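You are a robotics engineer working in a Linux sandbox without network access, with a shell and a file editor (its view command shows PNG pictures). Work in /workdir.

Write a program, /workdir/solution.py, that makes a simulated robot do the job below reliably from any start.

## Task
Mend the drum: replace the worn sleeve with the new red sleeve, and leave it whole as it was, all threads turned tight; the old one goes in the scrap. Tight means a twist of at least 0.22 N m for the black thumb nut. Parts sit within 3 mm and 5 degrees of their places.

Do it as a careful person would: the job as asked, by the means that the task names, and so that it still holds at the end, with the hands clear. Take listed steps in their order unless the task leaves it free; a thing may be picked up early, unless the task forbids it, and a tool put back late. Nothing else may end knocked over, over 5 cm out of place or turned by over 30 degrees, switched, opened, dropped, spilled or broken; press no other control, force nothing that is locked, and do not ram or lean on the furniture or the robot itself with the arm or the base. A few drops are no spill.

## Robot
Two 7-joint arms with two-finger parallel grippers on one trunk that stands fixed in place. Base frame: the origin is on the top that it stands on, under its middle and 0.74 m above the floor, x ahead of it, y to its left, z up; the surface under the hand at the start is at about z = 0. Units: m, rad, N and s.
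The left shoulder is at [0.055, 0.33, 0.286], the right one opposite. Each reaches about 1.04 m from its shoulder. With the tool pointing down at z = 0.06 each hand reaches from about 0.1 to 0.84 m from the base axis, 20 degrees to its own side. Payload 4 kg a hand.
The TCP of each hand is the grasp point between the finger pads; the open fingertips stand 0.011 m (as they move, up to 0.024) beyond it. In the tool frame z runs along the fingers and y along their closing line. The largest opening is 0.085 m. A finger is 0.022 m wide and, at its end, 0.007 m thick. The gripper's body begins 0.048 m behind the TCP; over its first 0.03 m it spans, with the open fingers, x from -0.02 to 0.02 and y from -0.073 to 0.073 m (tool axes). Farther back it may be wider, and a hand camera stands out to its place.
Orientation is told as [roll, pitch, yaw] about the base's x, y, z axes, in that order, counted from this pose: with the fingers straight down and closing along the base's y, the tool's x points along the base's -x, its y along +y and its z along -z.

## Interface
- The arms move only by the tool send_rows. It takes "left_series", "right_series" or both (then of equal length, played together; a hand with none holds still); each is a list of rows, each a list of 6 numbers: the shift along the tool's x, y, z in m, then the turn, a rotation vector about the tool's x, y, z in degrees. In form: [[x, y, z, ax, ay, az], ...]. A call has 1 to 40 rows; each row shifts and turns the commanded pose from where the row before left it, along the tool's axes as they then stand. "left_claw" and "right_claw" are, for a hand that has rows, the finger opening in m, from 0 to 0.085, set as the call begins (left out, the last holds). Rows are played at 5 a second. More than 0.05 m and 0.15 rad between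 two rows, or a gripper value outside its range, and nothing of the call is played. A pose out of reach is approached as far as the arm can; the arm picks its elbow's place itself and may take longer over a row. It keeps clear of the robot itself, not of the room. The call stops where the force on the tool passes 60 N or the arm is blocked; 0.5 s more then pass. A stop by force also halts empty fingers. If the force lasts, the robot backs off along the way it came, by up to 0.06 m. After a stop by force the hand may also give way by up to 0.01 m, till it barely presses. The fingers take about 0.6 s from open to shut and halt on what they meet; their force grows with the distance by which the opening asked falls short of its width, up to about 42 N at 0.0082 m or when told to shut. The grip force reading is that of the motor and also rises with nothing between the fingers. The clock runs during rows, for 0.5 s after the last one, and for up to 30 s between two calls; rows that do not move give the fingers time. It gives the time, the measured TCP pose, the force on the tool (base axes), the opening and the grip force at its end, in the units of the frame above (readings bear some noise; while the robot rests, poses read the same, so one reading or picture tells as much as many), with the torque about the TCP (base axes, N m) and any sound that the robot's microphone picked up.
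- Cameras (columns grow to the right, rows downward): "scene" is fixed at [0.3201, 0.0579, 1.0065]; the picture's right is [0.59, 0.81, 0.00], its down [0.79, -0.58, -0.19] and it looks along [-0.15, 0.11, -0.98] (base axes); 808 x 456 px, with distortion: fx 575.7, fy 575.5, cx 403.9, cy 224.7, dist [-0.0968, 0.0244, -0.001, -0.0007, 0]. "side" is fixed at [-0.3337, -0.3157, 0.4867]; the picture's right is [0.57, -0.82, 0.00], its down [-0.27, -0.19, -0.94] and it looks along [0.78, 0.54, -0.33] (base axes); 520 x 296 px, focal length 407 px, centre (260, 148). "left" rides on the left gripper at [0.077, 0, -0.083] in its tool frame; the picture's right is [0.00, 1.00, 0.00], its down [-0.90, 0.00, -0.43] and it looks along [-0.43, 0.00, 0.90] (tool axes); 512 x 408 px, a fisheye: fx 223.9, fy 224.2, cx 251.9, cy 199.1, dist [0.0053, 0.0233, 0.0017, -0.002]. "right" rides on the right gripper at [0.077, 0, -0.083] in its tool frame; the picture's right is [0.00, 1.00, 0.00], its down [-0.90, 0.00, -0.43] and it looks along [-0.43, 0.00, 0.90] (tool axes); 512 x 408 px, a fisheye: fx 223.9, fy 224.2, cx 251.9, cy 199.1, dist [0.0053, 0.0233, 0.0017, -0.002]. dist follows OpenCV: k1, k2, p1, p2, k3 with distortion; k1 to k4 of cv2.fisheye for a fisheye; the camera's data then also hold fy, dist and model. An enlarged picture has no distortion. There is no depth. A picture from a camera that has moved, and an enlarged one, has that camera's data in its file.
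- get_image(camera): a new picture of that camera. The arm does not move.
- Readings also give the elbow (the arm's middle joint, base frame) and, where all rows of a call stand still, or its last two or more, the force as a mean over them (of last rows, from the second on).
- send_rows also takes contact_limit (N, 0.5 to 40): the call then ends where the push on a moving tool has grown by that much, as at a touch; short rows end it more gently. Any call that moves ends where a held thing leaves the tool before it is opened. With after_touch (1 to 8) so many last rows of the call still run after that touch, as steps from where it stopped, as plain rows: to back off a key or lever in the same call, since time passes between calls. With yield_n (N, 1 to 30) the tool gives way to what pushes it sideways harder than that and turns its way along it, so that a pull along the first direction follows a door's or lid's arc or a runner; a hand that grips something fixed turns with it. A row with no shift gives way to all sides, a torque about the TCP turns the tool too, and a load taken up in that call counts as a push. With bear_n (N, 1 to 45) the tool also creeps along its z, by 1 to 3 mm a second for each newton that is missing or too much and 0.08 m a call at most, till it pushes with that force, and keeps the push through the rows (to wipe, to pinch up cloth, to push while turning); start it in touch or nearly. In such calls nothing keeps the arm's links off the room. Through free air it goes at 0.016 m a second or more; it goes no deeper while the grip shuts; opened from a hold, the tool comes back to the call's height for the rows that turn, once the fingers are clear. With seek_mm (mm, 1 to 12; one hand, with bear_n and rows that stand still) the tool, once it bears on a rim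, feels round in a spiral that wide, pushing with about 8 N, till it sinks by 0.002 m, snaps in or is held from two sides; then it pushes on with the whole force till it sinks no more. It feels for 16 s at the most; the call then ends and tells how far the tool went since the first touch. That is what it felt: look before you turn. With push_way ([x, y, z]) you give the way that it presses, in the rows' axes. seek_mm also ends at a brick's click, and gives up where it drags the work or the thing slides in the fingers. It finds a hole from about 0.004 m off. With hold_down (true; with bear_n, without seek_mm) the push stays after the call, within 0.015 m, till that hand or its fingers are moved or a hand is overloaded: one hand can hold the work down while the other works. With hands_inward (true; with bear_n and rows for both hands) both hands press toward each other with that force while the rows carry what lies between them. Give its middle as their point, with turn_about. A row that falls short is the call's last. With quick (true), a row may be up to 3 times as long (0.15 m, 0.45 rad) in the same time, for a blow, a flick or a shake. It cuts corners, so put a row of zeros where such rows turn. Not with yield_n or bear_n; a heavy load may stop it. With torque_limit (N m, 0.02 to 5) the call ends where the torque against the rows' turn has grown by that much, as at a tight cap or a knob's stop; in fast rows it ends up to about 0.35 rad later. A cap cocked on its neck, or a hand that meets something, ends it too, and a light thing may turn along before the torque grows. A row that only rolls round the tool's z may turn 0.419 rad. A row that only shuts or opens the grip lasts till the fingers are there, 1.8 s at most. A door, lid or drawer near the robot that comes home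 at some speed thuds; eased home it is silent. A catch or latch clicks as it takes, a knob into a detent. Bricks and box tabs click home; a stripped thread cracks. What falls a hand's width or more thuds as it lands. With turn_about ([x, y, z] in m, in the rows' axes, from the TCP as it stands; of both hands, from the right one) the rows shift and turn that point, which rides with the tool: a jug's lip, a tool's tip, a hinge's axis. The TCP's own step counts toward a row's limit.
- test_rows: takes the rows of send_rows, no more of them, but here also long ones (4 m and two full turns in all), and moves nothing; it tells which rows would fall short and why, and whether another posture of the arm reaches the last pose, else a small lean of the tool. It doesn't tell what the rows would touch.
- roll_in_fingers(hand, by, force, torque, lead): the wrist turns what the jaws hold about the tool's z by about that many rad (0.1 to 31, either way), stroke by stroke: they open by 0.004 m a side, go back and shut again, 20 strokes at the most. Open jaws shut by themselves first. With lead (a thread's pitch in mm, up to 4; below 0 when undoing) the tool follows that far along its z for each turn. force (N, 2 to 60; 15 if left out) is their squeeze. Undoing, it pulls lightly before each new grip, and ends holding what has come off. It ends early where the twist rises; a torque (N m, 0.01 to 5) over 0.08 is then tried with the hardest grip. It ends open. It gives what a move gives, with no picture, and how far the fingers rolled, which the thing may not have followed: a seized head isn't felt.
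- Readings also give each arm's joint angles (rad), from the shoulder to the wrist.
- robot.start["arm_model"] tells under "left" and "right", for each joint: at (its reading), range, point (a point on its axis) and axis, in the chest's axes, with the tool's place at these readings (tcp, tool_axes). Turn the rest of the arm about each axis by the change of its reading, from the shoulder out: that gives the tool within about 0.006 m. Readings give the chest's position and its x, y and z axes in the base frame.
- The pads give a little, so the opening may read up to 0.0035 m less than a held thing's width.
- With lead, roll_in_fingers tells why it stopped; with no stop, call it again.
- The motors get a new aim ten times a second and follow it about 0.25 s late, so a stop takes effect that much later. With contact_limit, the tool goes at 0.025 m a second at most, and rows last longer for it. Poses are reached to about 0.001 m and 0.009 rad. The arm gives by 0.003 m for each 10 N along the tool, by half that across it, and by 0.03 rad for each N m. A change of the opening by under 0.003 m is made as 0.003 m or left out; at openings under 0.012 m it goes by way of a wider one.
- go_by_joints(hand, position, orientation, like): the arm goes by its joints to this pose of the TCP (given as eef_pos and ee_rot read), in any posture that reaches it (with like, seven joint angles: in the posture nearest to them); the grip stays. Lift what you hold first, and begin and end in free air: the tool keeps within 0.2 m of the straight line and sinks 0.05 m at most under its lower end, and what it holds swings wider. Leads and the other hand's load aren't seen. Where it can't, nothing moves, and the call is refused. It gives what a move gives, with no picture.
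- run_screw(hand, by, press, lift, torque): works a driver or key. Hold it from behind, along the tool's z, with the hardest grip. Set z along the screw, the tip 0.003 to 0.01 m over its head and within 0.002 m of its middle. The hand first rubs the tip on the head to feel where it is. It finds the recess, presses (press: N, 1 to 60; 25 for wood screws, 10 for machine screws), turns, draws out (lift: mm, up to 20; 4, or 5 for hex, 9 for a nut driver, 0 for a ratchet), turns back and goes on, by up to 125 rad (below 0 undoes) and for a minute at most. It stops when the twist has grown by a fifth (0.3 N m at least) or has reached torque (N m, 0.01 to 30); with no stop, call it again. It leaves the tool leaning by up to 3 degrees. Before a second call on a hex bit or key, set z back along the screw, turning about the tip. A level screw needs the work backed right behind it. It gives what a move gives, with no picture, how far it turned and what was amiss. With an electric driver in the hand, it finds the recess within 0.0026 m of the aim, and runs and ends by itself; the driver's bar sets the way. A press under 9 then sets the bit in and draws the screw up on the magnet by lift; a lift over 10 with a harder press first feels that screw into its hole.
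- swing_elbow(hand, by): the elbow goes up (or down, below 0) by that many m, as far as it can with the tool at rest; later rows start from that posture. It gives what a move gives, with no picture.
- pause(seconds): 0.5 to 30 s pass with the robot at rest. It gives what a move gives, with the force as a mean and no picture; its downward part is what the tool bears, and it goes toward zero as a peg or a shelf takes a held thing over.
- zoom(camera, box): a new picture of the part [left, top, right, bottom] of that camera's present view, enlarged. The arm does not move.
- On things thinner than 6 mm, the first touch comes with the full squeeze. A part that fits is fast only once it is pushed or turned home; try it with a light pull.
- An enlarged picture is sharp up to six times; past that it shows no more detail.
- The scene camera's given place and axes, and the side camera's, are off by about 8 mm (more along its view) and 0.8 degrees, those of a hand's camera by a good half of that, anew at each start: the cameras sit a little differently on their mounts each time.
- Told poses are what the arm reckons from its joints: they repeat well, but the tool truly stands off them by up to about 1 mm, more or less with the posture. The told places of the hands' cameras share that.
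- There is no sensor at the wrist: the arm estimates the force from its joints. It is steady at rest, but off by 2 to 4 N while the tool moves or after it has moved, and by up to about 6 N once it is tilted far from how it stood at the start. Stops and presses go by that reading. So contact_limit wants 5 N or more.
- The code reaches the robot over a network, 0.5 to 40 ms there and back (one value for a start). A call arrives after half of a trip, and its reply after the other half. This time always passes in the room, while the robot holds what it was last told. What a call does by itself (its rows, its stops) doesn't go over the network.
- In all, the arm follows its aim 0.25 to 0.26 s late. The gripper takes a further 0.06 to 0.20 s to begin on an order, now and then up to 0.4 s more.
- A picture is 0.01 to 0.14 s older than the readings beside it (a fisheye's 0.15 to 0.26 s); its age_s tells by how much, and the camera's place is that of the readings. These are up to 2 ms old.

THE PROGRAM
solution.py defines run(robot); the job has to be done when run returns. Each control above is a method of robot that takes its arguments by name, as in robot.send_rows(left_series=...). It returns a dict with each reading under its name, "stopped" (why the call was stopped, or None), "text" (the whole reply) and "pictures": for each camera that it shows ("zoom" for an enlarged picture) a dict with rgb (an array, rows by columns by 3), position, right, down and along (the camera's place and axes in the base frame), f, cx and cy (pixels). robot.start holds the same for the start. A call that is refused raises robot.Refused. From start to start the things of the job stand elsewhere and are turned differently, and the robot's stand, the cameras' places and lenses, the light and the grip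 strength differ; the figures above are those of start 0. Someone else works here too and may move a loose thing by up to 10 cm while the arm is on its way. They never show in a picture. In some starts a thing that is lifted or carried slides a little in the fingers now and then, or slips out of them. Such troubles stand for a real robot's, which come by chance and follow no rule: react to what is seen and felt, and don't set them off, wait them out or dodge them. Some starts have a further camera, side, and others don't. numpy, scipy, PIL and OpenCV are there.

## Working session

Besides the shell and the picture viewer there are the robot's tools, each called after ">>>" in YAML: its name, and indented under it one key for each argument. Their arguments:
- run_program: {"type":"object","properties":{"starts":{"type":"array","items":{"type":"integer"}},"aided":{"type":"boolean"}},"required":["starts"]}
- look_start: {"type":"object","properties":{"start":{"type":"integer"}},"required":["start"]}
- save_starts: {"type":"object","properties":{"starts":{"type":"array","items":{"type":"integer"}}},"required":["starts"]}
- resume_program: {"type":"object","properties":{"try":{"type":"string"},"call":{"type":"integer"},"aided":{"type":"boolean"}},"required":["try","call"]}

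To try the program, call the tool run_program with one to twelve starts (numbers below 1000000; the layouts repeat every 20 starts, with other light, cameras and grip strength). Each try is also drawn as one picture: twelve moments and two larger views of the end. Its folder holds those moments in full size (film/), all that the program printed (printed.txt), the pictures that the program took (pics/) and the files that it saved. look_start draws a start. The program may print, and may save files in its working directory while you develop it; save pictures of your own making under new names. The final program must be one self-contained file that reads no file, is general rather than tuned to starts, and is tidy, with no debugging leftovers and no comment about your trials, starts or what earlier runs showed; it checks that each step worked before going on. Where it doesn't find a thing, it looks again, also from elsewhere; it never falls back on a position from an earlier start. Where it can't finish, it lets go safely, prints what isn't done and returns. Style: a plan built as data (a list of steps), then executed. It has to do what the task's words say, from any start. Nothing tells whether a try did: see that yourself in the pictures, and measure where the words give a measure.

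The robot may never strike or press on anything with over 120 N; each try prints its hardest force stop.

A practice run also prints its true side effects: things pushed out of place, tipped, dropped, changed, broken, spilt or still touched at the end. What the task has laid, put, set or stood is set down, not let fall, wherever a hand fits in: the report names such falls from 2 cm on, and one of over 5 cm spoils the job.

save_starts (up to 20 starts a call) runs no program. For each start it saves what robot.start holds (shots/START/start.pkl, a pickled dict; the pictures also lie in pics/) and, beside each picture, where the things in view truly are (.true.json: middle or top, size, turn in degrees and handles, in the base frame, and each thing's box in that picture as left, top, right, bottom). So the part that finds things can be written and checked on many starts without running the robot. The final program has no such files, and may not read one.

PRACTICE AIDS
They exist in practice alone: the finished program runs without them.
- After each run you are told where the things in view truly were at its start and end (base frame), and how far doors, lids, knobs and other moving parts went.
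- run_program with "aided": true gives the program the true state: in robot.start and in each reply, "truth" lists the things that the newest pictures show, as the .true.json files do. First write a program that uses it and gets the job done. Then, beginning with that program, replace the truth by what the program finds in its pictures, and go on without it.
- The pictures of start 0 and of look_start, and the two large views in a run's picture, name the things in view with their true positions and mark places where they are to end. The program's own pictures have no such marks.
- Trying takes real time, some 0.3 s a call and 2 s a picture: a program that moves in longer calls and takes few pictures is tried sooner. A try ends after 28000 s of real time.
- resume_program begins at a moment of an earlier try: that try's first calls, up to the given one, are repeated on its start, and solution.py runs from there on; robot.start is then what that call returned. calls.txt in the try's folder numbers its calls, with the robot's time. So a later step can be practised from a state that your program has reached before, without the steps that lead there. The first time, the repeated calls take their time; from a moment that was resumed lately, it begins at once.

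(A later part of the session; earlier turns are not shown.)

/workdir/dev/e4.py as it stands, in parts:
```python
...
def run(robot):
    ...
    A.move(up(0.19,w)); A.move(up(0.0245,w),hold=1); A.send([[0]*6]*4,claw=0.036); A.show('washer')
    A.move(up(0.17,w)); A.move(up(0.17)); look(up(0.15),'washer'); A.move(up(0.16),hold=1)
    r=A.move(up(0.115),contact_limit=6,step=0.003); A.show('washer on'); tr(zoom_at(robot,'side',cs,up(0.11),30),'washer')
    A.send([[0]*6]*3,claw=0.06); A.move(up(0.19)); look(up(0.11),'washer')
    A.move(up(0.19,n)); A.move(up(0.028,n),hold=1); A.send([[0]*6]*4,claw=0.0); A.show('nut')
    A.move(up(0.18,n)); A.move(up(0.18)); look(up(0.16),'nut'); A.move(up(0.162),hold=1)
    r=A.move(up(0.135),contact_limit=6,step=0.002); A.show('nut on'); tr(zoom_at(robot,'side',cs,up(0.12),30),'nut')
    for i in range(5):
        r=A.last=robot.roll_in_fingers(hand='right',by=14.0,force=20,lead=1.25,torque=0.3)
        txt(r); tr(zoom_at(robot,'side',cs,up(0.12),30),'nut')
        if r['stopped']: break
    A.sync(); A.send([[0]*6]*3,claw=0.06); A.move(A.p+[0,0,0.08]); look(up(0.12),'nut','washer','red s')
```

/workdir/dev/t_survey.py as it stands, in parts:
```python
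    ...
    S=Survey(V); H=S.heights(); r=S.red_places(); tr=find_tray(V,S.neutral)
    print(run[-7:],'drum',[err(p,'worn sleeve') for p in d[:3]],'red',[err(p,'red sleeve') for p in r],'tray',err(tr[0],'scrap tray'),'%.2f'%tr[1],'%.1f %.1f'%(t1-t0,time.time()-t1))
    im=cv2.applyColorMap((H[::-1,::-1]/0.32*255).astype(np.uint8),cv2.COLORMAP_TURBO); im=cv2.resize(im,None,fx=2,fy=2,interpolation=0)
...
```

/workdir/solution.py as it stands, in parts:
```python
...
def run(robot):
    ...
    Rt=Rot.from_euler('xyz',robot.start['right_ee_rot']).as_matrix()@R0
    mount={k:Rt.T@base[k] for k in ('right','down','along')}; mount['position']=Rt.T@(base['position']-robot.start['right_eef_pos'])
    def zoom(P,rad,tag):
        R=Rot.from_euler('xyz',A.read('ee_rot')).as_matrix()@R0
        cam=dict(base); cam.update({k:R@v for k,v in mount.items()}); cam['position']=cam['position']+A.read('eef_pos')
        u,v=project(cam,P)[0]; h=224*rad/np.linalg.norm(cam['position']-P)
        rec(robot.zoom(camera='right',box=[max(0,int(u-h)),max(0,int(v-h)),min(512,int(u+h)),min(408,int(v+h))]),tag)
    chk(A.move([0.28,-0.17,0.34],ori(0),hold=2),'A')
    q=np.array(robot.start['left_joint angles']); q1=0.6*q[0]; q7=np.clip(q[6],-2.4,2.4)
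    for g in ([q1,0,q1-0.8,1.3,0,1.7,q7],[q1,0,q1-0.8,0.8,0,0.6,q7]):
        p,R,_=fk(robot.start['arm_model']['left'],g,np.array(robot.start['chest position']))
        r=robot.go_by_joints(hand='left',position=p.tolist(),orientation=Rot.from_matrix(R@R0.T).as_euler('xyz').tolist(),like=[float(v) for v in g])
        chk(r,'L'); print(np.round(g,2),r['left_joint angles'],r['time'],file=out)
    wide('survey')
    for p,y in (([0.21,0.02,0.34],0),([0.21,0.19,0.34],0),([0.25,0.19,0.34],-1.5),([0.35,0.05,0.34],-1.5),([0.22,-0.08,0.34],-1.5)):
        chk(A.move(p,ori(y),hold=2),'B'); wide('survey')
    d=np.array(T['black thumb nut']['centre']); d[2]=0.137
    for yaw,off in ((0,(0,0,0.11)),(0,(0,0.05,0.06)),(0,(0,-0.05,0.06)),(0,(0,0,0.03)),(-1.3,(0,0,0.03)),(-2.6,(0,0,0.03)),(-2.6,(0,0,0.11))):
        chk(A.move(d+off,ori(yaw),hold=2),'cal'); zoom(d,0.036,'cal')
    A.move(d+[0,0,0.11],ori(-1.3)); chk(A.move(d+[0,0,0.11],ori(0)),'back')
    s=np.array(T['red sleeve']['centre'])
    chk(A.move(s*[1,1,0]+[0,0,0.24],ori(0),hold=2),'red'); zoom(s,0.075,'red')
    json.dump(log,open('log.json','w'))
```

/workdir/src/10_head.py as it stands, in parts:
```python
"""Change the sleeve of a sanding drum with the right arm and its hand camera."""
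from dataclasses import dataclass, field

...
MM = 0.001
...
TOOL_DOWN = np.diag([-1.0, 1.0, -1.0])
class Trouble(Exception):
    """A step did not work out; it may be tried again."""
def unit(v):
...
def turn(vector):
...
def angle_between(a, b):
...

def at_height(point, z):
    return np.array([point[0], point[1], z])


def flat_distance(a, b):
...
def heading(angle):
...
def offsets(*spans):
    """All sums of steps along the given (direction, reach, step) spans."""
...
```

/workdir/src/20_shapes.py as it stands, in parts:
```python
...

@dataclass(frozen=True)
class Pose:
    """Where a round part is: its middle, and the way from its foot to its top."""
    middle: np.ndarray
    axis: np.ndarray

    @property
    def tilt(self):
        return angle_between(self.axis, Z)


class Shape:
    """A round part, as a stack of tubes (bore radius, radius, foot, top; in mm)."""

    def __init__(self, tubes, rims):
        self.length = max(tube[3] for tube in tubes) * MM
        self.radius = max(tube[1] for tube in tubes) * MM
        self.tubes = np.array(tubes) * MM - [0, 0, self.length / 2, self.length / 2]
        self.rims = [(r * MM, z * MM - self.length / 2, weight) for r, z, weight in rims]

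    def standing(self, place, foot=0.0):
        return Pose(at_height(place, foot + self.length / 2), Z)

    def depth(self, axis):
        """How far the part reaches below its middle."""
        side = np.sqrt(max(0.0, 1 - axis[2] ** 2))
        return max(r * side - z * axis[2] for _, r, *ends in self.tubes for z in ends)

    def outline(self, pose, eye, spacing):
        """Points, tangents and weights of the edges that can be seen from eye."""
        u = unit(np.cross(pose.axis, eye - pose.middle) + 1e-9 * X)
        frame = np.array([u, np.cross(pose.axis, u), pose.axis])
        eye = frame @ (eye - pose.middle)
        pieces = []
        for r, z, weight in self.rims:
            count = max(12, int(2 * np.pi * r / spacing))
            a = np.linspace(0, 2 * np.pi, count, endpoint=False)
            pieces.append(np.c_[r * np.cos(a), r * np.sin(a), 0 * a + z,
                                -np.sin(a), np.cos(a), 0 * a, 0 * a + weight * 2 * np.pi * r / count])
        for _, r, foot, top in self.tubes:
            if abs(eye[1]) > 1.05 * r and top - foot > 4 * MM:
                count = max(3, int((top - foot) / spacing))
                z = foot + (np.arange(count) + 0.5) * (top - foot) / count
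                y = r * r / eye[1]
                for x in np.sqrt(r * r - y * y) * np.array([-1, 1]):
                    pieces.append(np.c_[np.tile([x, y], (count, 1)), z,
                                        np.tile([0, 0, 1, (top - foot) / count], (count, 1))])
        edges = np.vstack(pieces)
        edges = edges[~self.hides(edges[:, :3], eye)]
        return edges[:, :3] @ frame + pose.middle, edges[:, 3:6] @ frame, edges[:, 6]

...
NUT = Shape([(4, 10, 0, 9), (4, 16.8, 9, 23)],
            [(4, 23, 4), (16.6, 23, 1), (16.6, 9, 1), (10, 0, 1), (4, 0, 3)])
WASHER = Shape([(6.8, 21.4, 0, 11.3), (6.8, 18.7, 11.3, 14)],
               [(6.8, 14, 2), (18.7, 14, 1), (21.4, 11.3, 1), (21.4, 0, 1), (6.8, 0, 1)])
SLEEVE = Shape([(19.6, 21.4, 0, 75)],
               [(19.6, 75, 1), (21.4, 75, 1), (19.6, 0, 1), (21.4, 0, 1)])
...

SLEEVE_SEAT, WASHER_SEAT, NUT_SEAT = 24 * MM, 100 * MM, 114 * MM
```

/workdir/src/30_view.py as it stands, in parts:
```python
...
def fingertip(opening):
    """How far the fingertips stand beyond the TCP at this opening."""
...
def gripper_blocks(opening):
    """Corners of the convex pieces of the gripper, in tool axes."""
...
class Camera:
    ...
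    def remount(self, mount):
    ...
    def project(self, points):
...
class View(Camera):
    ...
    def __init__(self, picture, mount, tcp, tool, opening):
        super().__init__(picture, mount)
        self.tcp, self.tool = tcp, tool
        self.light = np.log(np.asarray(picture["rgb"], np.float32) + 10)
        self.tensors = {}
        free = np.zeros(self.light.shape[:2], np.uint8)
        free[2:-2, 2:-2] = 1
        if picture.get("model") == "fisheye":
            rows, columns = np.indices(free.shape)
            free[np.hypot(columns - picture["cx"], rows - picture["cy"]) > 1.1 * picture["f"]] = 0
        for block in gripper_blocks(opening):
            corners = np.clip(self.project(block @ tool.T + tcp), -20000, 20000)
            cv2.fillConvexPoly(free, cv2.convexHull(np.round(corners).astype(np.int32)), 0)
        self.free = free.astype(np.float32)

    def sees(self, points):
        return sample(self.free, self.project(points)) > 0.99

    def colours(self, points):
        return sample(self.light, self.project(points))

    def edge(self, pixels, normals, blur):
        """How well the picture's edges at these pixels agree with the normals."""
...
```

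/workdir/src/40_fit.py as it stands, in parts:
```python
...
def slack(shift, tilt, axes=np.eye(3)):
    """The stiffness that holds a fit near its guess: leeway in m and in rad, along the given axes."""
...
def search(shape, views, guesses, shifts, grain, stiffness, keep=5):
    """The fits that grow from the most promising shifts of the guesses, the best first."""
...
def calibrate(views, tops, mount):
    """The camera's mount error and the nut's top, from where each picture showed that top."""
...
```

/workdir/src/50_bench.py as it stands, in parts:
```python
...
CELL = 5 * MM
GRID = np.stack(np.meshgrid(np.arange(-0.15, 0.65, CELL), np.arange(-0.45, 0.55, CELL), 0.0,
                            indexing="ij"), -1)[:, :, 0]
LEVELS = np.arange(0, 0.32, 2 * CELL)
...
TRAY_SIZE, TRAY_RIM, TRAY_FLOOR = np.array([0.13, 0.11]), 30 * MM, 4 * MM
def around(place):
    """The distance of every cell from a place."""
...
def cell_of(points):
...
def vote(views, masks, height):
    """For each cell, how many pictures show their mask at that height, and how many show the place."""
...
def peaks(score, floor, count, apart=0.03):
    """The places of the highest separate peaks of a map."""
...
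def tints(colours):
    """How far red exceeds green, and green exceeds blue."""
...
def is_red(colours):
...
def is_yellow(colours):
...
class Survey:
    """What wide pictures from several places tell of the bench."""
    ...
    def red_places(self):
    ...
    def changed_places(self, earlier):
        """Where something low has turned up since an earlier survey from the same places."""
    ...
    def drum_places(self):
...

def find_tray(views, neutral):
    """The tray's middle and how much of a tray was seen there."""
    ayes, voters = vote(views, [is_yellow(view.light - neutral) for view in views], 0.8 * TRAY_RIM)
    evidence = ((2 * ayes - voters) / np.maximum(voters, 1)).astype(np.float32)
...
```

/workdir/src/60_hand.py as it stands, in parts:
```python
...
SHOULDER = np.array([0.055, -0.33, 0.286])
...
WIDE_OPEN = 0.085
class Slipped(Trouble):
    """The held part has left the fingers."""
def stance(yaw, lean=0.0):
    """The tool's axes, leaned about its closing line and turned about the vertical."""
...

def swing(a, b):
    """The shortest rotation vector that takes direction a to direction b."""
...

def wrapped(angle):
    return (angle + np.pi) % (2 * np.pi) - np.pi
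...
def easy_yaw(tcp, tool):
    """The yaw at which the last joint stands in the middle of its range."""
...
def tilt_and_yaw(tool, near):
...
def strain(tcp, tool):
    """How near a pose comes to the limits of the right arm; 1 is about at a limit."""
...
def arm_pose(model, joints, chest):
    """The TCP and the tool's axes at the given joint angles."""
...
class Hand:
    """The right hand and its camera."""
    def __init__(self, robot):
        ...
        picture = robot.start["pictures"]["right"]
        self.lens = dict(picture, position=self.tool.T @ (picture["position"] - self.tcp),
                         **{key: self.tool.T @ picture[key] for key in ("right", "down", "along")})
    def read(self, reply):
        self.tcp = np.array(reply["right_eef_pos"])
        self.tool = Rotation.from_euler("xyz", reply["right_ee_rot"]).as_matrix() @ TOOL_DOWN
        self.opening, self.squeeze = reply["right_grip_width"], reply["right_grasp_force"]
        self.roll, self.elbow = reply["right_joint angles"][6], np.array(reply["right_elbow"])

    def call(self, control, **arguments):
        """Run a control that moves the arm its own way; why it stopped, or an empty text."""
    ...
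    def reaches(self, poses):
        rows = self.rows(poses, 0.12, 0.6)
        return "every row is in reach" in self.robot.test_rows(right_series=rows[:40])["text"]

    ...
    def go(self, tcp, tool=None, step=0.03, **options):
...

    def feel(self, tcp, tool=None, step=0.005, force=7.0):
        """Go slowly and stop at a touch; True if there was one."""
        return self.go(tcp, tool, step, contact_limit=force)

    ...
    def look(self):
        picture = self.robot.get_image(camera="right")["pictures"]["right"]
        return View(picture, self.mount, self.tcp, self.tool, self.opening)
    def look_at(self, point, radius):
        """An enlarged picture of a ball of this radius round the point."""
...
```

View /tmp/a.png

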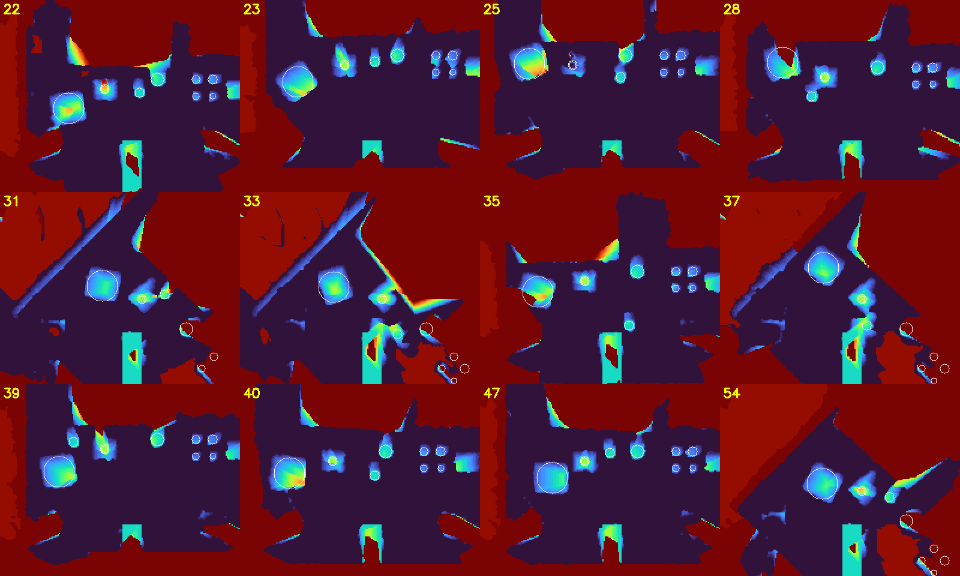

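```bash
cd /workdir; python - <<'E'
p='/workdir/src/50_bench.py'; s=open(p).read()
a=s.index("def find_tray")
s=s[:a]+'''@dataclass
class Tray:
    middle: np.ndarray
    yaw: float

    def beyond(self, points):
        """How far points lie outside the tray's walls; below zero inside them."""
        local = np.abs((points - self.middle) @ turn(self.yaw * Z))
        return np.max(local[..., :2] - TRAY_SIZE / 2, -1)


def find_tray(views, neutral):
    """The yellow tray, or None where the pictures show too little of it."""
    ayes, voters = vote(views, [is_yellow(view.light - neutral) for view in views], 0.8 * TRAY_RIM)
    evidence = ((2 * ayes - voters) / np.maximum(voters, 1)).astype(np.float32)
    best, tray = 0.45, None
    for yaw in np.arange(0, np.pi, 0.1):
        inside = np.clip(0.5 - Tray(GRID[18, 18], yaw).beyond(GRID[:37, :37]) / CELL, 0, 1)
        score = cv2.filter2D(evidence, -1, inside / inside.sum(), borderType=cv2.BORDER_CONSTANT)
        if score.max() > best:
            best, tray = score.max(), Tray(peaks(score, 0, 1)[0], yaw)
    return tray
'''
open(p,'w').write(s)
p='/workdir/src/30_view.py'; s=open(p).read()
s=s.replace('''        for block in gripper_blocks(opening):
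            corners = np.clip(self.project(block @ tool.T + tcp), -20000, 20000)
            cv2.fillConvexPoly(free, cv2.convexHull(np.round(corners).astype(np.int32)), 0)
        self.free = free.astype(np.float32)
''','''        self.free = free.astype(np.float32)
        for block in gripper_blocks(opening):
            self.cover(block @ tool.T + tcp)

    def cover(self, points):
        """Mask out the convex body with these corners."""
        corners = np.clip(self.project(points), -20000, 20000)
        cv2.fillConvexPoly(self.free, cv2.convexHull(np.round(corners).astype(np.int32)), 0)
''')
open(p,'w').write(s)
p='/workdir/src/20_shapes.py'; s=open(p).read()
s=s.replace('''        self.tubes = np.array''','''        self.reach = np.hypot(self.radius, self.length / 2)
        self.tubes = np.array''')
s=s.replace('''    def depth(self, axis):''','''    def foot(self, pose):
        """The height of the part's lowest point."""
        return pose.middle[2] - self.depth(pose.axis)

    def depth(self, axis):''')
s=s.replace('''    def outline(self, pose, eye, spacing):''','''    def skin(self, pose, margin=0.0):
        """Points all over the cylinder that holds the part."""
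        frame = turn(swing(Z, pose.axis))
        return np.array([(self.radius + margin) * heading(angle) + z * (self.length / 2 + margin) * Z
                         for angle in np.arange(16) * np.pi / 8
                         for z in (-1, -0.5, 0, 0.5, 1)]) @ frame.T + pose.middle

    def outline(self, pose, eye, spacing):''')
s=s.replace("SLEEVE_SEAT, WASHER_SEAT, NUT_SEAT = 24 * MM, 100 * MM, 114 * MM",'''SLEEVE_SEAT, WASHER_SEAT, NUT_SEAT = 24 * MM, 100 * MM, 114 * MM
THREAD_START, STUD_TOP, THREAD_PITCH = 121.5 * MM, 130 * MM, 1.25


@dataclass(eq=False)
class Part:
    """A part of the drum; its pose is None while its whereabouts are unknown."""
    name: str
    shape: Shape
    seat: float     # the height at which its foot comes to rest when it is slid on
    entry: float    # the height from which down it fits closely
    bite: float     # from its middle along its axis to where the pads take it
    claw: float     # the opening asked for to hold it
    pose: Pose = None''')
open(p,'w').write(s)
p='/workdir/src/60_hand.py'; s=open(p).read()
a=s.index("def swing(a, b)"); b=s.index("def wrapped")
sw=s[a:b]; open(p,'w').write(s[:a]+s[b:])
p='/workdir/src/10_head.py'; s=open(p).read()
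s=s.replace("def at_height",sw+"def at_height").replace("from dataclasses import dataclass, field","from dataclasses import dataclass")
open(p,'w').write(s)
E
cat > src/70_grips.py <<'E'


# ---------------------------------------------------------------- choosing how to hold and set down

YAWS = np.arange(24) * np.pi / 12
LEANS = np.radians([0, 12, -12, 25, -25, 38, -38, 52])
CARRY_HEIGHT = STUD_TOP + 35 * MM


@dataclass
class Option:
    """A pose of the hand, and how unwelcome it is."""
    cost: float
    tcp: np.ndarray
    tool: np.ndarray
    axis: np.ndarray    # how the part's axis stands at this pose
    clear: float        # the height of the TCP for the way there and back


def hand_points(opening):
    """Points all over the hand, in tool axes."""
    half, tip = opening / 2, fingertip(opening)
    boxes = [((-0.04, -0.04, -0.22), (0.04, 0.04, -0.07)), ((-0.02, -0.073, -0.078), (0.02, 0.073, -0.048)),
             ((0.055, -0.02, -0.2), (0.095, 0.02, -0.065)), ((-0.062, -0.02, -0.11), (-0.04, 0.02, -0.07))]
    for side in (-1, 1):
        boxes += [((-0.011, side * half, tip - 0.03), (0.011, side * (half + 0.009), tip)),
                  ((-0.02, side * half, -0.045), (0.02, side * (half + 0.03), tip - 0.036))]
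    grids = [np.meshgrid(*(np.linspace(a, b, 2 + int(abs(b - a) / 0.035)) for a, b in zip(*box))) for box in boxes]
    return np.vstack([np.stack(grid, -1).reshape(-1, 3) for grid in grids])


def finger_depth(tool, opening):
    """How far the fingers reach below the TCP."""
    return fingertip(opening) * abs(tool[2, 2]) + 0.011 * abs(tool[2, 0])


class Room:
    """The space that is left between the things on the bench."""

    def __init__(self, heights, opening):
        solid = ndimage.maximum_filter(heights, 2)[::2, ::2, None] > LEVELS + CELL
        self.gaps = 2 * CELL * (ndimage.distance_transform_edt(~solid) - ndimage.distance_transform_edt(solid)
                                + solid - 0.5)
        self.points = hand_points(opening)

    def crowding(self, tcp, tool):
        points = self.points @ tool.T + tcp
        gaps = ndimage.map_coordinates(self.gaps, (points - GRID[0, 0] - CELL * Z).T / (2 * CELL),
                                       order=1, mode="nearest") + np.maximum(points[:, 2] - LEVELS[-1], 0)
        gaps = np.where(self.points[:, 2] < -0.04, np.minimum(gaps, 1.5 * points[:, 2]), gaps)
        return float(np.sum(np.clip(1 - gaps / 0.025, 0, 1.8) ** 3)) / 4

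    def option(self, tcp, tool, axis, clear):
        cost = self.crowding(tcp, tool) + strain(tcp, tool) + strain(at_height(tcp, clear), tool)
        return Option(cost + 2 * angle_between(tool[:, 2], -Z) ** 2, tcp, tool, axis, clear)


def opening_for(part):
    return 2 * part.shape.radius + 0.024


def grip_place(part, pose, tool):
    """Where the TCP goes to take the part, with the fingertips no lower than its foot."""
    tcp = pose.middle + part.bite * pose.axis - 0.011 * tool[:, 2]
    lowest = part.shape.foot(pose) + 1.5 * MM + finger_depth(tool, 2 * part.shape.radius)
    return at_height(tcp, max(tcp[2], lowest))


def hold_of(pose, tcp, tool):
    """A part's pose in the axes of the tool."""
    return Pose(tool.T @ (pose.middle - tcp), tool.T @ pose.axis)


def clear_height(part, pose, tcp):
    """The height of the TCP at which both the held part and the empty fingers pass over the drum."""
    return CARRY_HEIGHT + max(tcp[2] - part.shape.foot(pose), 0.025)


def grips(part, room, lean):
    """The ways to take the part at this lean, as lists of yaws that hold it alike."""
    pose = part.pose
    if np.sin(pose.tilt) < 0.15:
        families = [YAWS]
    else:
        yaw = np.arctan2(pose.axis[1], pose.axis[0])
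        families = [[yaw], [yaw + np.pi]]
    for yaws in families:
        tools = [stance(yaw, lean) for yaw in yaws]
        places = [grip_place(part, pose, tool) for tool in tools]
        options = [room.option(tcp, tool, pose.axis, clear_height(part, pose, tcp))
                   for tcp, tool in zip(places, tools)]
        yield sorted(options, key=lambda option: option.cost)


def landings(part, hold, room, place, floor, tilts):
    """The ways to set a held part down at one of the tilts, each of which has its own cost."""
    options = []
    for tilt, penalty in tilts.items():
        axis = turn(tilt * Y) @ Z
        level = turn(swing(TOOL_DOWN @ hold.axis, axis)) @ TOOL_DOWN
        pose = Pose(at_height(place, floor + part.shape.depth(axis)), axis)
        if not -0.75 < np.arctan2(-level[0, 2], -level[2, 2]) < 1.0:
            continue
        for yaw in YAWS:
            tool = turn(yaw * Z) @ level
            tcp = pose.middle - tool @ hold.middle
            option = room.option(tcp, tool, turn(yaw * Z) @ axis, clear_height(part, pose, tcp))
            option.cost += penalty
            options.append(option)
    return sorted(options, key=lambda option: option.cost)
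E
cat > src/80_job.py <<'E'


# ---------------------------------------------------------------- the job

ON_DRUM, ON_BENCH, IN_TRAY = "on the drum", "on the bench", "in the tray"
RIGHT_ANGLE = np.pi / 2
TILTS = {ON_DRUM: {0.0: 0},
         IN_TRAY: {0.0: 0, RIGHT_ANGLE: 0.5, -RIGHT_ANGLE: 0.5},
         ON_BENCH: {0.0: 0, RIGHT_ANGLE: 12, -RIGHT_ANGLE: 12, np.pi: 24}}
STATIONS = [(np.array([x, y, 0.34]), stance(yaw)) for x, y, yaw in
            [(0.28, -0.17, 0), (0.21, 0.02, 0), (0.21, 0.19, 0),
             (0.25, 0.19, -1.5), (0.35, 0.05, -1.5), (0.22, -0.08, -1.5)]]
NUT_VIEWS = [(np.array(offset), stance(yaw)) for offset, yaw in
             [((0, 0, 0.11), 0), ((0, 0.05, 0.06), 0), ((0, -0.05, 0.06), 0), ((0, 0, 0.03), 0),
              ((0, 0, 0.03), -1.3), ((0, 0, 0.03), -2.6), ((0, 0, 0.11), -2.6)]]
NUDGES = [0 * X] * 2 + [size * MM * heading(angle) for size, angle in
                        [(1.2, 0), (1.2, 2.1), (1.2, 4.2), (2.2, 1), (2.2, 3.1), (2.2, 5.2)]]
GOOD_FIT = 0.45
TIGHTENING_TORQUE = 0.32


class Job:
    """What is known of the bench, and the actions that the plan is made of."""

    def __init__(self, robot):
        self.robot, self.hand = robot, Hand(robot)
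        self.nut = Part("nut", NUT, THREAD_START, STUD_TOP, 4.5 * MM, 0.0)
        self.washer = Part("washer", WASHER, WASHER_SEAT, STUD_TOP, 0.0, 0.035)
        self.worn = Part("worn sleeve", SLEEVE, SLEEVE_SEAT, WASHER_SEAT, 19.5 * MM, 0.039)
        self.red = Part("red sleeve", SLEEVE, SLEEVE_SEAT, WASHER_SEAT, 19.5 * MM, 0.039)
        self.parts = {part.name: part for part in (self.nut, self.washer, self.worn, self.red)}
        self.survey = self.first_survey = self.heights = self.tray = self.drum = None
        self.held = self.hold = None

    # ---- getting about

    def rise(self, height=CARRY_HEIGHT + 0.025):
        if self.hand.tcp[2] < height - 2 * MM:
            self.hand.go(at_height(self.hand.tcp, height), step=0.015)

    def travel(self, tcp, tool):
        """Go up clear of everything, then across."""
        self.lift() if self.held else self.rise()
        self.hand.go(tcp, tool, step=0.02 if self.held else 0.03)

    def park_left_arm(self):
        """Fold the left arm back over its shoulder, away from the tray."""
        self.travel(*STATIONS[0])
        start = self.robot.start
        shoulder, wrist = 0.6 * start["left_joint angles"][0], np.clip(start["left_joint angles"][6], -2.4, 2.4)
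        for elbow, bend in ((1.3, 1.7), (0.8, 0.6)):
            joints = [shoulder, 0.0, shoulder - 0.8, elbow, 0.0, bend, float(wrist)]
            tcp, tool = arm_pose(start["arm_model"]["left"], joints, np.array(start["chest position"]))
            reply = self.robot.go_by_joints(
                hand="left", position=tcp.tolist(), like=joints,
                orientation=Rotation.from_matrix(tool @ TOOL_DOWN.T).as_euler("xyz").tolist())
            if np.linalg.norm(reply["left_eef_pos"] - tcp) > 0.05:
                raise Trouble("the left arm did not get there")

    # ---- looking

    def wide_view(self):
        view = self.hand.look()
        if self.held:
            view.cover(self.held.shape.skin(self.held.pose, 4 * MM))
        return view

    def look_around(self):
        views = []
        for station in sorted_from(self.hand.tcp, STATIONS):
            self.travel(*station)
            if self.held:
                self.track()
            views.append(self.wide_view())
        self.survey = Survey(views)
        self.first_survey = self.first_survey or self.survey
        self.read_survey()

    def read_survey(self):
        self.heights = self.survey.heights()
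        self.tray = find_tray(self.survey.views, self.survey.neutral)
        if self.tray is None:
            raise Trouble("the scrap tray is not to be seen")
        self.heights[self.tray.beyond(GRID) < 0.02] = 0

    def find_drum(self):
        """Find the nut from several sides, which also shows how the camera sits on its mount."""
        for place in self.survey.drum_places():
            top, views, tops = at_height(place, NUT_SEAT + NUT.length), [], []
            for offset, tool in NUT_VIEWS:
                self.hand.go(top + offset, tool) if views else self.travel(top + offset, tool)
                view = self.hand.look_at(top, 0.04)
                fit = search(NUT, [view], [NUT.standing(top, NUT_SEAT)],
                             offsets((X, 0.02, 1.5 * MM), (Y, 0.02, 1.5 * MM)), 1.5 * MM,
                             slack([0.02, 0.02, 0.01], [0.005, 0.005, 0.3]))[0]
                if fit.quality > GOOD_FIT:
                    views.append(view)
                    tops.append(fit.pose.middle + fit.pose.axis * NUT.length / 2)
                elif not views:
                    break
            if len(views) >= len(NUT_VIEWS) - 1:
                mount, top, error = calibrate(views, tops, self.hand.mount)
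                if error < 1 * MM:
                    break
        else:
            self.look_around()
            raise Trouble("the drum is not to be seen")
        self.hand.mount, self.drum = mount, at_height(top, 0)
        for part, foot in ((self.nut, NUT_SEAT), (self.washer, WASHER_SEAT), (self.worn, SLEEVE_SEAT)):
            part.pose = part.shape.standing(self.drum, foot)
        for view in self.survey.views:
            view.remount(mount)
        self.survey = self.first_survey = Survey(self.survey.views)
        self.read_survey()

    def on_drum(self, part):
        return (part.pose is not None and part is not self.held and part.pose.tilt < 0.1
                and flat_distance(part.pose.middle, self.drum) < 3 * MM)

    def glance(self, part):
        """Look at the part from where the hand is; False if it is not where it was thought to be."""
        view = self.hand.look_at(part.pose.middle, part.shape.reach + 0.015)
        if self.on_drum(part):
            guess = Pose(at_height(self.drum, part.pose.middle[2]), Z)
            shifts, leeway = offsets((Z, 0.015, 1 * MM)), slack([0.4 * MM, 0.4 * MM, 0.02], [0.01, 0.01, 0.3])
        else:
            guess = part.pose
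            shifts, leeway = offsets((X, 0.016, 2 * MM), (Y, 0.016, 2 * MM)), RESTING
        fit = search(part.shape, [view], [guess], shifts, 2 * MM, leeway)[0]
        part.pose = fit.pose if self.believable(part, fit, [view]) else None
        return part.pose is not None

    def believable(self, part, fit, views):
        if part.shape is SLEEVE:
            wall = Shape([(0, 19, 0, 66)], []).skin(fit.pose)
            reds = np.concatenate([is_red(view.colours(wall[view.sees(wall)]) - self.survey.neutral)
                                   for view in views] + [[]])
            if not len(reds) or (reds.mean() > 0.4) != (part is self.red):
                return False
        return fit.quality > GOOD_FIT

    def find(self, name):
        """Search the whole bench for a part."""
        part = self.parts[name]
        if part.pose is not None:
            return
        if self.survey is not self.first_survey or part is not self.red or self.hand.tcp[2] < 0.2:
            self.look_around()
        places = self.survey.red_places() if part is self.red else self.survey.changed_places(self.first_survey)
        for place in places[:3] + [self.drum] + places[3:]:
            part.pose = self.examine(part, place)
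            if part.pose is not None:
                return
        self.survey = None
        self.look_around()
        raise Trouble(f"the {part.name} is not to be seen")

    def examine(self, part, place):
        """The part's pose near this place, however it lies, from enlarged pictures; None if it is not there."""
        over_drum = flat_distance(place, self.drum) < 0.01
        middle = at_height(place, 0.11 if over_drum else part.shape.reach)
        seeing = [view for view in self.survey.views if view.sees(offsets((X, 0.03, 0.03), (Y, 0.03, 0.03)) + middle).all()]
        views = []
        for old in sorted(seeing, key=lambda view: flat_distance(view.eye, place))[:3]:
            self.travel(old.tcp, old.tool)
            views.append(self.hand.look_at(middle, part.shape.reach + 0.045))
        if len(views) < 2:
            return None
        shifts = offsets((X, 0.027, 3 * MM), (Y, 0.027, 3 * MM))
        guesses = [Pose(at_height(place, 2 * MM + part.shape.depth(axis)), axis) for axis in resting_axes(part.shape)]
        if over_drum:
            guesses = [Pose(at_height(place, foot + part.shape.depth(axis)), axis)
                       for foot in np.arange(part.seat, STUD_TOP + 0.005, 0.008 if part.shape is SLEEVE else 0.004)
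                       for axis in [Z] + [turn(0.4 * heading(angle)) @ Z for angle in YAWS[::4]]]
            shifts = offsets((X, 0.018, 3 * MM), (Y, 0.018, 3 * MM))
        for fit in search(part.shape, views, guesses, shifts, 3 * MM, LOOSE, keep=8)[:3]:
            if self.believable(part, fit, views):
                flipped = part.shape is SLEEVE and fit.pose.axis[2] < 0
                return Pose(fit.pose.middle, -fit.pose.axis if flipped else fit.pose.axis)
        return None

    # ---- the space on the bench

    def footprint(self, part, margin):
        line = np.linspace(-0.5, 0.5, 5)[:, None] * part.shape.length * part.pose.axis + part.pose.middle
        return np.min([around(point) for point in line], 0) < part.shape.radius + margin

    def height_map(self, handled=None):
        """The survey's heights, with the things that are known put in as they are."""
        heights = self.heights.copy()
        if handled is not None and handled is not self.held:
            heights[self.footprint(handled, 0.012)] = 0
        heights[np.abs(self.tray.beyond(GRID) + 3 * MM) < CELL] = TRAY_RIM
        heights[around(self.drum) < 0.075] = 0.012
        heights[around(self.drum) < 0.024] = NUT_SEAT + NUT.length
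        for part in self.parts.values():
            if part.pose is not None and part not in (handled, self.held):
                top = part.pose.middle[2] + part.shape.depth(-part.pose.axis)
                heights[self.footprint(part, 2 * MM)] = np.maximum(top, heights[self.footprint(part, 2 * MM)])
        return heights

    def room(self, part, place):
        heights = self.height_map(part)
        if flat_distance(place, self.drum) < 0.03:
            heights[around(self.drum) < 0.03] = 0.012
        return Room(heights, opening_for(part))

    def destination(self, part, where):
        """The place and the height at which the part is to be set down."""
        if where == ON_DRUM:
            return self.drum, part.seat
        if where == IN_TRAY:
            return self.tray.middle, TRAY_FLOOR
        free = self.survey.bare & (self.height_map(part) == 0) & (self.tray.beyond(GRID) > 0)
        space = ndimage.distance_transform_edt(free) * CELL
        merit = np.minimum(space, 0.08) - 0.1 * around(self.drum) - np.maximum(np.abs(around(SHOULDER) - 0.47) - 0.12, 0)
        place = peaks(merit, -np.inf, 1)[0]
        if space[cell_of(place)] < part.shape.radius + 0.01:
            raise Trouble("there is no free place on the bench")
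        return place, 0.0

    # ---- taking hold

    def choose_grip(self, part, where):
        place, floor = self.destination(part, where)
        here, there, pairs = self.room(part, part.pose.middle), self.room(part, place), []
        poses = [part.pose]
        if part.shape is SLEEVE and part.pose.tilt > 1.2:
            poses.append(Pose(part.pose.middle, -part.pose.axis))
        for part.pose in poses:
            for lean in LEANS:
                for options in grips(part, here, lean):
                    hold = hold_of(part.pose, options[0].tcp, options[0].tool)
                    for landing in landings(part, hold, there, place, floor, TILTS[where])[:1]:
                        pairs += [(grip, landing) for grip in options[:6:2]]
        for grip, landing in sorted(pairs, key=lambda pair: pair[0].cost + pair[1].cost)[:20]:
            way = [(at_height(option.tcp, height), option.tool) for option in (grip, landing)
                   for height in (option.clear, option.tcp[2], option.clear)]
            if self.hand.reaches(way[:-1]):
                part.pose = Pose(part.pose.middle, grip.axis)
                return grip
        raise Trouble(f"there is no way to take the {part.name}")

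    def straddle(self, part, tool, clear):
        """Bring the open fingers round the part, after a last look from just above it."""
        hand = self.hand
        tcp = grip_place(part, part.pose, tool)
        if flat_distance(hand.tcp, tcp) > 0.01:
            self.travel(at_height(tcp, max(clear, tcp[2] + 0.05)), tool)
        blocked = hand.feel(tcp + 0.045 * Z, tool, right_claw=opening_for(part), force=10)
        if not self.glance(part):
            raise Trouble(f"the {part.name} is no longer where it was")
        tcp = grip_place(part, part.pose, tool)
        blocked = blocked or hand.feel(tcp + 0.03 * Z) or hand.feel(tcp)
        if blocked:
            self.rise()
            self.look_around()
            raise Trouble(f"something is in the way of the fingers at the {part.name}")
        hand.go(tcp)

    def grasp(self, part, where):
        self.rise()
        grip = self.choose_grip(part, where)
        self.straddle(part, grip.tool, grip.clear)
        hold = hold_of(part.pose, self.hand.tcp, self.hand.tool)
        self.heights[self.footprint(part, 0.012)] = 0
        self.hand.grip(part.claw)
        self.held, self.hold = part, Pose(hold.middle * [1, 0, 1], unit(hold.axis * [1, 0, 1]))
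        self.gauge()

    def track(self):
        """Carry the held part's pose along with the hand."""
        hand = self.hand
        self.held.pose = Pose(hand.tcp + hand.tool @ self.hold.middle, hand.tool @ self.hold.axis)
        return self.held.pose

    def gauge(self):
        """Measure how the held part sits in the fingers now."""
        hand, part, pose = self.hand, self.held, self.track()
        if hand.opening < max(part.claw + 1 * MM, 1.7 * part.shape.radius):
            raise Slipped(f"the {part.name} is not in the fingers")
        view = hand.look_at(pose.middle, part.shape.reach + 0.012)
        across, closing, along = hand.tool.T
        guesses = [Pose(pose.middle, turn(angle * closing) @ pose.axis) for angle in (0, -0.15, 0.15, -0.35, 0.35)]
        leeway = slack([0.02, 0.7 * MM, 0.02], [0.01, 0.3, 0.01], hand.tool)
        fits = search(part.shape, [view], guesses, offsets((across, 0.014, 2 * MM), (along, 0.024, 2 * MM)), 2 * MM, leeway)
        fit = max(fits + [align(part.shape, [view], pose, leeway)], key=lambda fit: fit.evidence)
        if fit.quality < GOOD_FIT - 0.1:
            raise Trouble(f"the {part.name} is not to be made out in the fingers")
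        self.hold = hold_of(fit.pose, hand.tcp, hand.tool)
        return self.track()

    def lift(self):
        """Draw the held part straight up until it would pass over the stud."""
        hand, shape = self.hand, self.held.shape
        for _ in range(4):
            missing = CARRY_HEIGHT - shape.foot(self.track())
            if missing < 8 * MM:
                return
            if flat_distance(self.held.pose.middle, self.drum) > 0.03:
                hand.go(hand.tcp + missing * Z, step=0.012)
            elif hand.feel(hand.tcp + missing * Z, force=15):
                self.release()
                raise Trouble("the part does not come off")
            self.gauge()
        raise Trouble("the part keeps sliding down in the fingers")

    def release(self):
        part, self.held = self.held, None
        self.hand.grip(opening_for(part) if part else WIDE_OPEN)

    # ---- setting down

    def aimed(self, place, foot):
        """Where the TCP has to go for the held part to be over the place with its foot at that height."""
        pose = self.track()
        return self.hand.tcp + at_height(place - pose.middle, foot - self.held.shape.foot(pose))

    def level(self, axis, place, foot):
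        """Measure the held part, then turn it to the axis and bring it over the place."""
        hand, pose = self.hand, self.gauge()
        if angle_between(pose.axis, axis) > 0.008:
            correction = turn(swing(pose.axis, axis))
            middle = at_height(place, foot + self.held.shape.depth(axis))
            hand.feel(middle + correction @ (hand.tcp - pose.middle), correction @ hand.aim, force=10)
        for _ in range(3):
            if np.linalg.norm(self.aimed(place, foot) - hand.tcp) > 0.3 * MM:
                hand.feel(self.aimed(place, foot), force=10)

    def carry(self, where):
        """Take the held part over its destination; the landing chosen, its place and its height."""
        part = self.held
        self.lift()
        for _ in range(3):
            place, floor = self.destination(part, where)
            options = landings(part, self.hold, self.room(part, place), place, floor, TILTS[where])
            for option in options:
                option.cost += 0.02 * np.linalg.norm(option.tool - self.hand.tool)
            landing = next((option for option in sorted(options, key=lambda option: option.cost)[:12]
                            if self.hand.reaches([(at_height(option.tcp, option.clear), option.tool),
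                                                  (option.tcp, option.tool)])), None)
            if landing is None:
                return None
            self.travel(at_height(landing.tcp, landing.clear), landing.tool)
            self.gauge()
            if where == ON_DRUM or self.still_there(where, place):
                return landing, place, floor
        raise Trouble(f"the place {where} keeps changing")

    def still_there(self, where, place):
        """Whether the tray, or bare bench, is still below the hand; if not, look for it anew."""
        view = self.wide_view()
        if where == IN_TRAY:
            tray = find_tray([view], self.survey.neutral)
            if tray is not None and flat_distance(tray.middle, place) < 0.012:
                return True
        else:
            ground = offsets((X, 0.03, CELL), (Y, 0.03, CELL)) + place
            colours = view.colours(ground[view.sees(ground)])
            if len(colours) and np.std(tints(colours), 1).max() < 0.06:
                return True
        self.look_around()
        return False

    def slide_on(self):
        """Lower the held part over the shaft until it rests on its seat."""
        hand, part = self.hand, self.held
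        for nudge in NUDGES:
            place, above = self.drum + nudge, part.entry + 6 * MM
            hand.feel(self.aimed(place, max(above, min(STUD_TOP + 6 * MM, part.shape.foot(part.pose)))))
            hand.feel(self.aimed(place, above))
            self.level(Z, place, above)
            for foot in np.r_[np.arange(part.entry - 0.012, part.seat + 4 * MM, -0.02), part.seat + 2 * MM]:
                if hand.feel(self.aimed(place, foot), step=3 * MM):
                    break
            else:
                hand.feel(self.aimed(place, part.seat - 3 * MM), step=1.5 * MM, force=6)
            if part.shape.foot(self.gauge()) < part.seat + 2 * MM:
                return
        raise Trouble(f"the {part.name} does not go on")

    def lower(self, axis, place, floor):
        """Lower the held part until it, or the fingers beside it, touch down."""
        hand, part = self.hand, self.held
        if hand.feel(self.aimed(place, floor + 0.04), force=10):
            raise Trouble("something is in the way below the hand")
        self.level(axis, place, floor + 0.02)
        for _ in range(3):
            hand.feel(self.aimed(place, floor + 6 * MM))
            hand.feel(self.aimed(place, floor - 3 * MM), step=1.5 * MM, force=6)
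            gap = part.shape.foot(self.gauge()) - floor
            fingers_down = hand.tcp[2] - finger_depth(hand.tool, hand.opening) < floor + 3 * MM
            if gap < (12 * MM if fingers_down else 3 * MM):
                part.pose = Pose(at_height(part.pose.middle, floor + part.shape.depth(axis)), axis)
                return
        raise Trouble(f"the {part.name} does not come down")

    def set_down(self, where):
        """Set the held part down, on the bench if it can't be done as asked; True if it is as asked."""
        part, way = self.held, self.carry(where)
        if way is None and where != ON_BENCH:
            self.set_down(ON_BENCH)
            return False
        if way is None:
            raise Trouble(f"there is no way to set the {part.name} down")
        landing, place, floor = way
        self.slide_on() if where == ON_DRUM else self.lower(landing.axis, place, floor)
        self.release()
        self.hand.go(self.hand.tcp + 0.045 * Z, step=0.01)
        if not self.glance(part):
            raise Trouble(f"the {part.name} has not stayed where it was put")
        return self.rests(part, where)

    def rests(self, part, where):
        """Whether the part, as last seen, is where the plan wants it."""
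        if part.pose is None or part is self.held:
            return False
        foot = part.shape.foot(part.pose)
        if where == ON_DRUM:
            return self.on_drum(part) and foot < part.seat + 2 * MM
        if where == IN_TRAY:
            return self.tray.beyond(part.shape.skin(part.pose)).max() < 0 and foot < TRAY_FLOOR + 4 * MM
        return foot < 4 * MM

    def put(self, name, where):
        """Move a part; one that has fallen over is first stood up on the bench."""
        part = self.parts[name]
        for _ in range(4):
            goal = where
            if self.held is not part:
                self.find(name)
                if where == ON_DRUM and part.pose.tilt > 0.5:
                    goal = ON_BENCH
                if part is self.nut and self.on_drum(part):
                    self.unscrew()
                else:
                    self.grasp(part, goal)
            if self.set_down(goal) and goal == where:
                return
        raise Trouble(f"the {name} has not come to rest {where}")

    # ---- the thread

    def turn_nut(self, angle, **options):
        """Roll the nut along its thread; why the rolling stopped."""
        hand = self.hand
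        tool = stance(easy_yaw(self.drum, TOOL_DOWN) + np.clip(hand.roll, -2.2, 2.2))
        self.straddle(self.nut, tool, CARRY_HEIGHT + 0.025)
        elbow, start = hand.elbow[2], hand.tcp[2]
        stop = hand.call("roll_in_fingers", by=angle, lead=np.copysign(THREAD_PITCH, angle), **options)
        self.nut.pose = Pose(self.nut.pose.middle + (hand.tcp[2] - start) * Z, Z)
        if "come off" not in stop and hand.elbow[2] < elbow - 0.02:
            hand.call("swing_elbow", by=elbow - hand.elbow[2])
        return stop

    def unscrew(self):
        """Undo the nut until it is loose in the fingers."""
        if self.held is self.nut or not self.on_drum(self.nut):
            return
        for _ in range(6):
            if "come off" in self.turn_nut(-15.0, force=40):
                self.held, self.hold = self.nut, hold_of(self.nut.pose, self.hand.tcp, self.hand.tool)
                self.gauge()
                self.lift()
                return
        raise Trouble("the nut does not come off its thread")

    def tighten(self):
        """Screw the nut down until it clamps the washer with the torque wanted."""
        if not self.rests(self.nut, ON_DRUM):
            self.put("nut", ON_DRUM)
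        for _ in range(6):
            if "twist" in self.turn_nut(15.0, force=20, torque=TIGHTENING_TORQUE):
                self.hand.go(self.hand.tcp + 0.045 * Z, step=0.01, right_claw=opening_for(self.nut))
                if self.glance(self.nut) and abs(NUT.foot(self.nut.pose) - NUT_SEAT) < 1.5 * MM:
                    return
                self.unscrew()
                raise Trouble("the nut went stiff before it was down")
        raise Trouble("the nut does not come tight")

    # ---- ending

    def recover(self, trouble):
        """Take note of what a step that went wrong has left behind."""
        if isinstance(trouble, Slipped) and self.held:
            part = self.held
            self.release()
            part.pose = None

    def withdraw(self):
        self.travel(*STATIONS[1])

    def give_up(self):
        if self.held:
            self.set_down(ON_BENCH)
        self.withdraw()


def sorted_from(tcp, stations):
    return stations


def resting_axes(shape):
    """The ways in which the part's axis can stand when the part lies on a flat top."""
    if shape is SLEEVE:
        return [Z] + [heading(yaw) for yaw in YAWS[:12]]
    tilts = [RIGHT_ANGLE, 0.93] if shape is NUT else [RIGHT_ANGLE]
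    return [Z, -Z] + [np.sin(tilt) * heading(yaw) + np.cos(tilt) * Z for tilt in tilts for yaw in YAWS]
E
cat > src/90_plan.py <<'E'


# ---------------------------------------------------------------- the plan

PLAN = [
    ("fold the left arm away", Job.park_left_arm),
    ("survey the bench", Job.look_around),
    ("find the drum", Job.find_drum),
    ("find the red sleeve", Job.find, "red sleeve"),
    ("undo the nut", Job.unscrew),
    ("set the nut aside", Job.put, "nut", ON_BENCH),
    ("set the washer aside", Job.put, "washer", ON_BENCH),
    ("put the worn sleeve in the scrap", Job.put, "worn sleeve", IN_TRAY),
    ("slide the red sleeve on", Job.put, "red sleeve", ON_DRUM),
    ("put the washer back", Job.put, "washer", ON_DRUM),
    ("put the nut on its stud", Job.put, "nut", ON_DRUM),
    ("tighten the nut", Job.tighten),
    ("take the hand away", Job.withdraw),
]
TRIES = 6


def perform(job, title, action, *arguments):
    """Try a step until it has worked; False if it never does."""
    for _ in range(TRIES):
        try:
            action(job, *arguments)
            return True
        except (Trouble, job.robot.Refused) as trouble:
            print(f"{title}: {trouble}")
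            job.recover(trouble)
    return False


def run(robot):
    job = Job(robot)
    for index, step in enumerate(PLAN):
        if not perform(job, *step):
            perform(job, "let go safely", Job.give_up)
            print("Not done: " + "; ".join(title for title, *_ in PLAN[index:]))
            return
    print("The drum has its new sleeve, and the worn one is in the scrap.")
E
sed -i 's/def feel(self, tcp, tool=None, step=0.005, force=7.0):/def feel(self, tcp, tool=None, step=0.005, force=7.0, **options):/; s/return self.go(tcp, tool, step, contact_limit=force)/return self.go(tcp, tool, step, contact_limit=force, **options)/' src/60_hand.py
cat > dev/debug.py <<'E'


# ======== practice only
import json as _json, time as _time, traceback as _tb
_LOG=[]; _OUT=None; _T={}; _NOW=[0.0]; _JOB=[None]
_NAMES={'nut':'black thumb nut','washer':'clamp washer','worn sleeve':'worn sleeve','red sleeve':'red sleeve'}
np.set_printoptions(precision=1,suppress=True,linewidth=200)
def _say(*a):
    print('%6.1f'%_NOW[0],*a,file=_OUT); _OUT.flush()
class _Spy:
    def __init__(s,robot): s.r=robot; s.start=robot.start; s.Refused=robot.Refused; s.n=0
    def __getattr__(s,name):
        def f(**k):
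            s.n+=1
            try: r=getattr(s.r,name)(**k)
            except s.r.Refused as e:
                _say('   REFUSED',name,e); raise
            if r.get('time') is not None: _NOW[0]=r['time']
            for t in r.get('truth') or []: _T[t['name']]=t
            if name in('zoom','get_image'):
                h=_JOB[0].hand
                _LOG.append(dict(tag=_tb.extract_stack()[-3].name,call=s.n,pos=h.tcp.tolist(),rot=Rotation.from_matrix(h.tool@TOOL_DOWN.T).as_euler('xyz').tolist(),w=h.opening,mount=h.mount.tolist(),truth=r.get('truth')))
            elif name=='test_rows':
                if 'every row' not in r['text']: _say('   test_rows',r['text'][:260].replace('\n',' '))
            else:
                o={a:b for a,b in k.items() if a not in('right_series','hand','like','position','orientation')}
                ex=[l for l in r['text'].split('\n') if any(w in l for w in('reach','sound','heard','rolled','strokes','thud','crack','click'))]
                _say('   #%d'%s.n,name[:9],len(k.get('right_series',[])),'pos',np.array(r['right_eef_pos'])*1e3,'F',np.array(r['right_force']),'Tz',r['right_ft_torque'][2],'w %.1f g %.0f'%(r['right_grip_width']*1e3,r['right_grasp_force']),'el %.2f'%r['right_elbow'][2],*['%s=%.3g'%(a[-5:],b) for a,b in o.items()],(r['stopped'] or '')[:70],*ex)
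            return r
        return f
def _wrap(name):
    f=getattr(Job,name)
    def g(self,*a,**k):
        r=f(self,*a,**k)
        if name=='gauge':
            p=self.held; t=_T.get(_NAMES[p.name])
            _say(' gauge',p.name,'pic',len(_LOG),'q %.2f'%_Q[0],'hold',self.hold.middle*1e3,'tilt %.1f'%np.degrees(np.arctan2(self.hold.axis[0],-self.hold.axis[2])),'world',p.pose.middle*1e3,'foot %.1f'%(p.shape.foot(p.pose)*1e3),*(['true',np.array(t['centre'])*1e3,t['tilt']] if t else []))
            _LOG[-1].update(part=p.name,middle=p.pose.middle.tolist(),axis=p.pose.axis.tolist())
        elif name in('glance','examine'):
            p=a[0]; t=_T.get(_NAMES[p.name]); pose=p.pose if name=='glance' else r
            _say(' '+name,p.name,'pic',len(_LOG),'q %.2f'%_Q[0],*(['world',pose.middle*1e3,'tilt %.1f'%np.degrees(pose.tilt)] if pose else ['NONE']),*(['true',np.array(t['centre'])*1e3,t['tilt']] if t else []),*([a[1]*1e3] if name=='examine' else []))
            if pose: _LOG[-1].update(part=p.name,middle=pose.middle.tolist(),axis=pose.axis.tolist())
        elif name=='choose_grip':
            tl,y=tilt_and_yaw(r.tool,easy_yaw(r.tcp,r.tool)); _say(' grip',a[0].name,'cost %.2f yaw %.2f lean %.0f'%(r.cost,y,np.degrees(np.arcsin(r.tool[2,0]))))
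        elif name=='carry' and r:
            o=r[0]; tl,y=tilt_and_yaw(o.tool,easy_yaw(o.tcp,o.tool)); _say(' landing cost %.2f yaw %.2f lean %.0f'%(o.cost,y,np.degrees(np.arcsin(o.tool[2,0]))),r[1]*1e3)
        elif name=='find_drum': _say(' drum',self.drum*1e3,'mount',self.hand.mount*1e3,'tray',self.tray.middle*1e3)
        elif name=='still_there': _say(' still_there',a[0],r)
        elif name=='believable': _Q[0]=a[1].quality
        return r
    setattr(Job,name,g)
_Q=[0]
for _n in('gauge','glance','examine','choose_grip','carry','find_drum','still_there','believable'): _wrap(_n)
_align=align
def align(*a,**k):
    r=_align(*a,**k); _Q[0]=r.quality; return r
PLAN=[(s[0],getattr(Job,s[1].__name__))+s[2:] for s in PLAN]
_perform=perform
def perform(job,title,*a):
    _JOB[0]=job; _say('==',title); return _perform(job,title,*a)
_recover=Job.recover
def _rec(self,trouble):
    _say('!! TROUBLE',type(trouble).__name__,trouble); _recover(self,trouble)
Job.recover=_rec
_run=run
def run(robot):
    global _OUT
    _OUT=open('log.txt','w')
    try: _run(_Spy(robot))
    finally:
        _json.dump(_LOG,open('log.json','w')); print('t',_NOW[0],'pics',len(_LOG))
E
cat > mk.sh <<'E'
#!/bin/bash
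cd /workdir; cat src/*.py "$@" > solution.py; python -c "import ast;ast.parse(open('solution.py').read())"; wc -l solution.py
E
chmod +x mk.sh; ./mk.sh dev/debug.py; python -m pyflakes solution.py 2>&1 | head
```

```text
1393 solution.py
python3.13: No module named pyflakes
```

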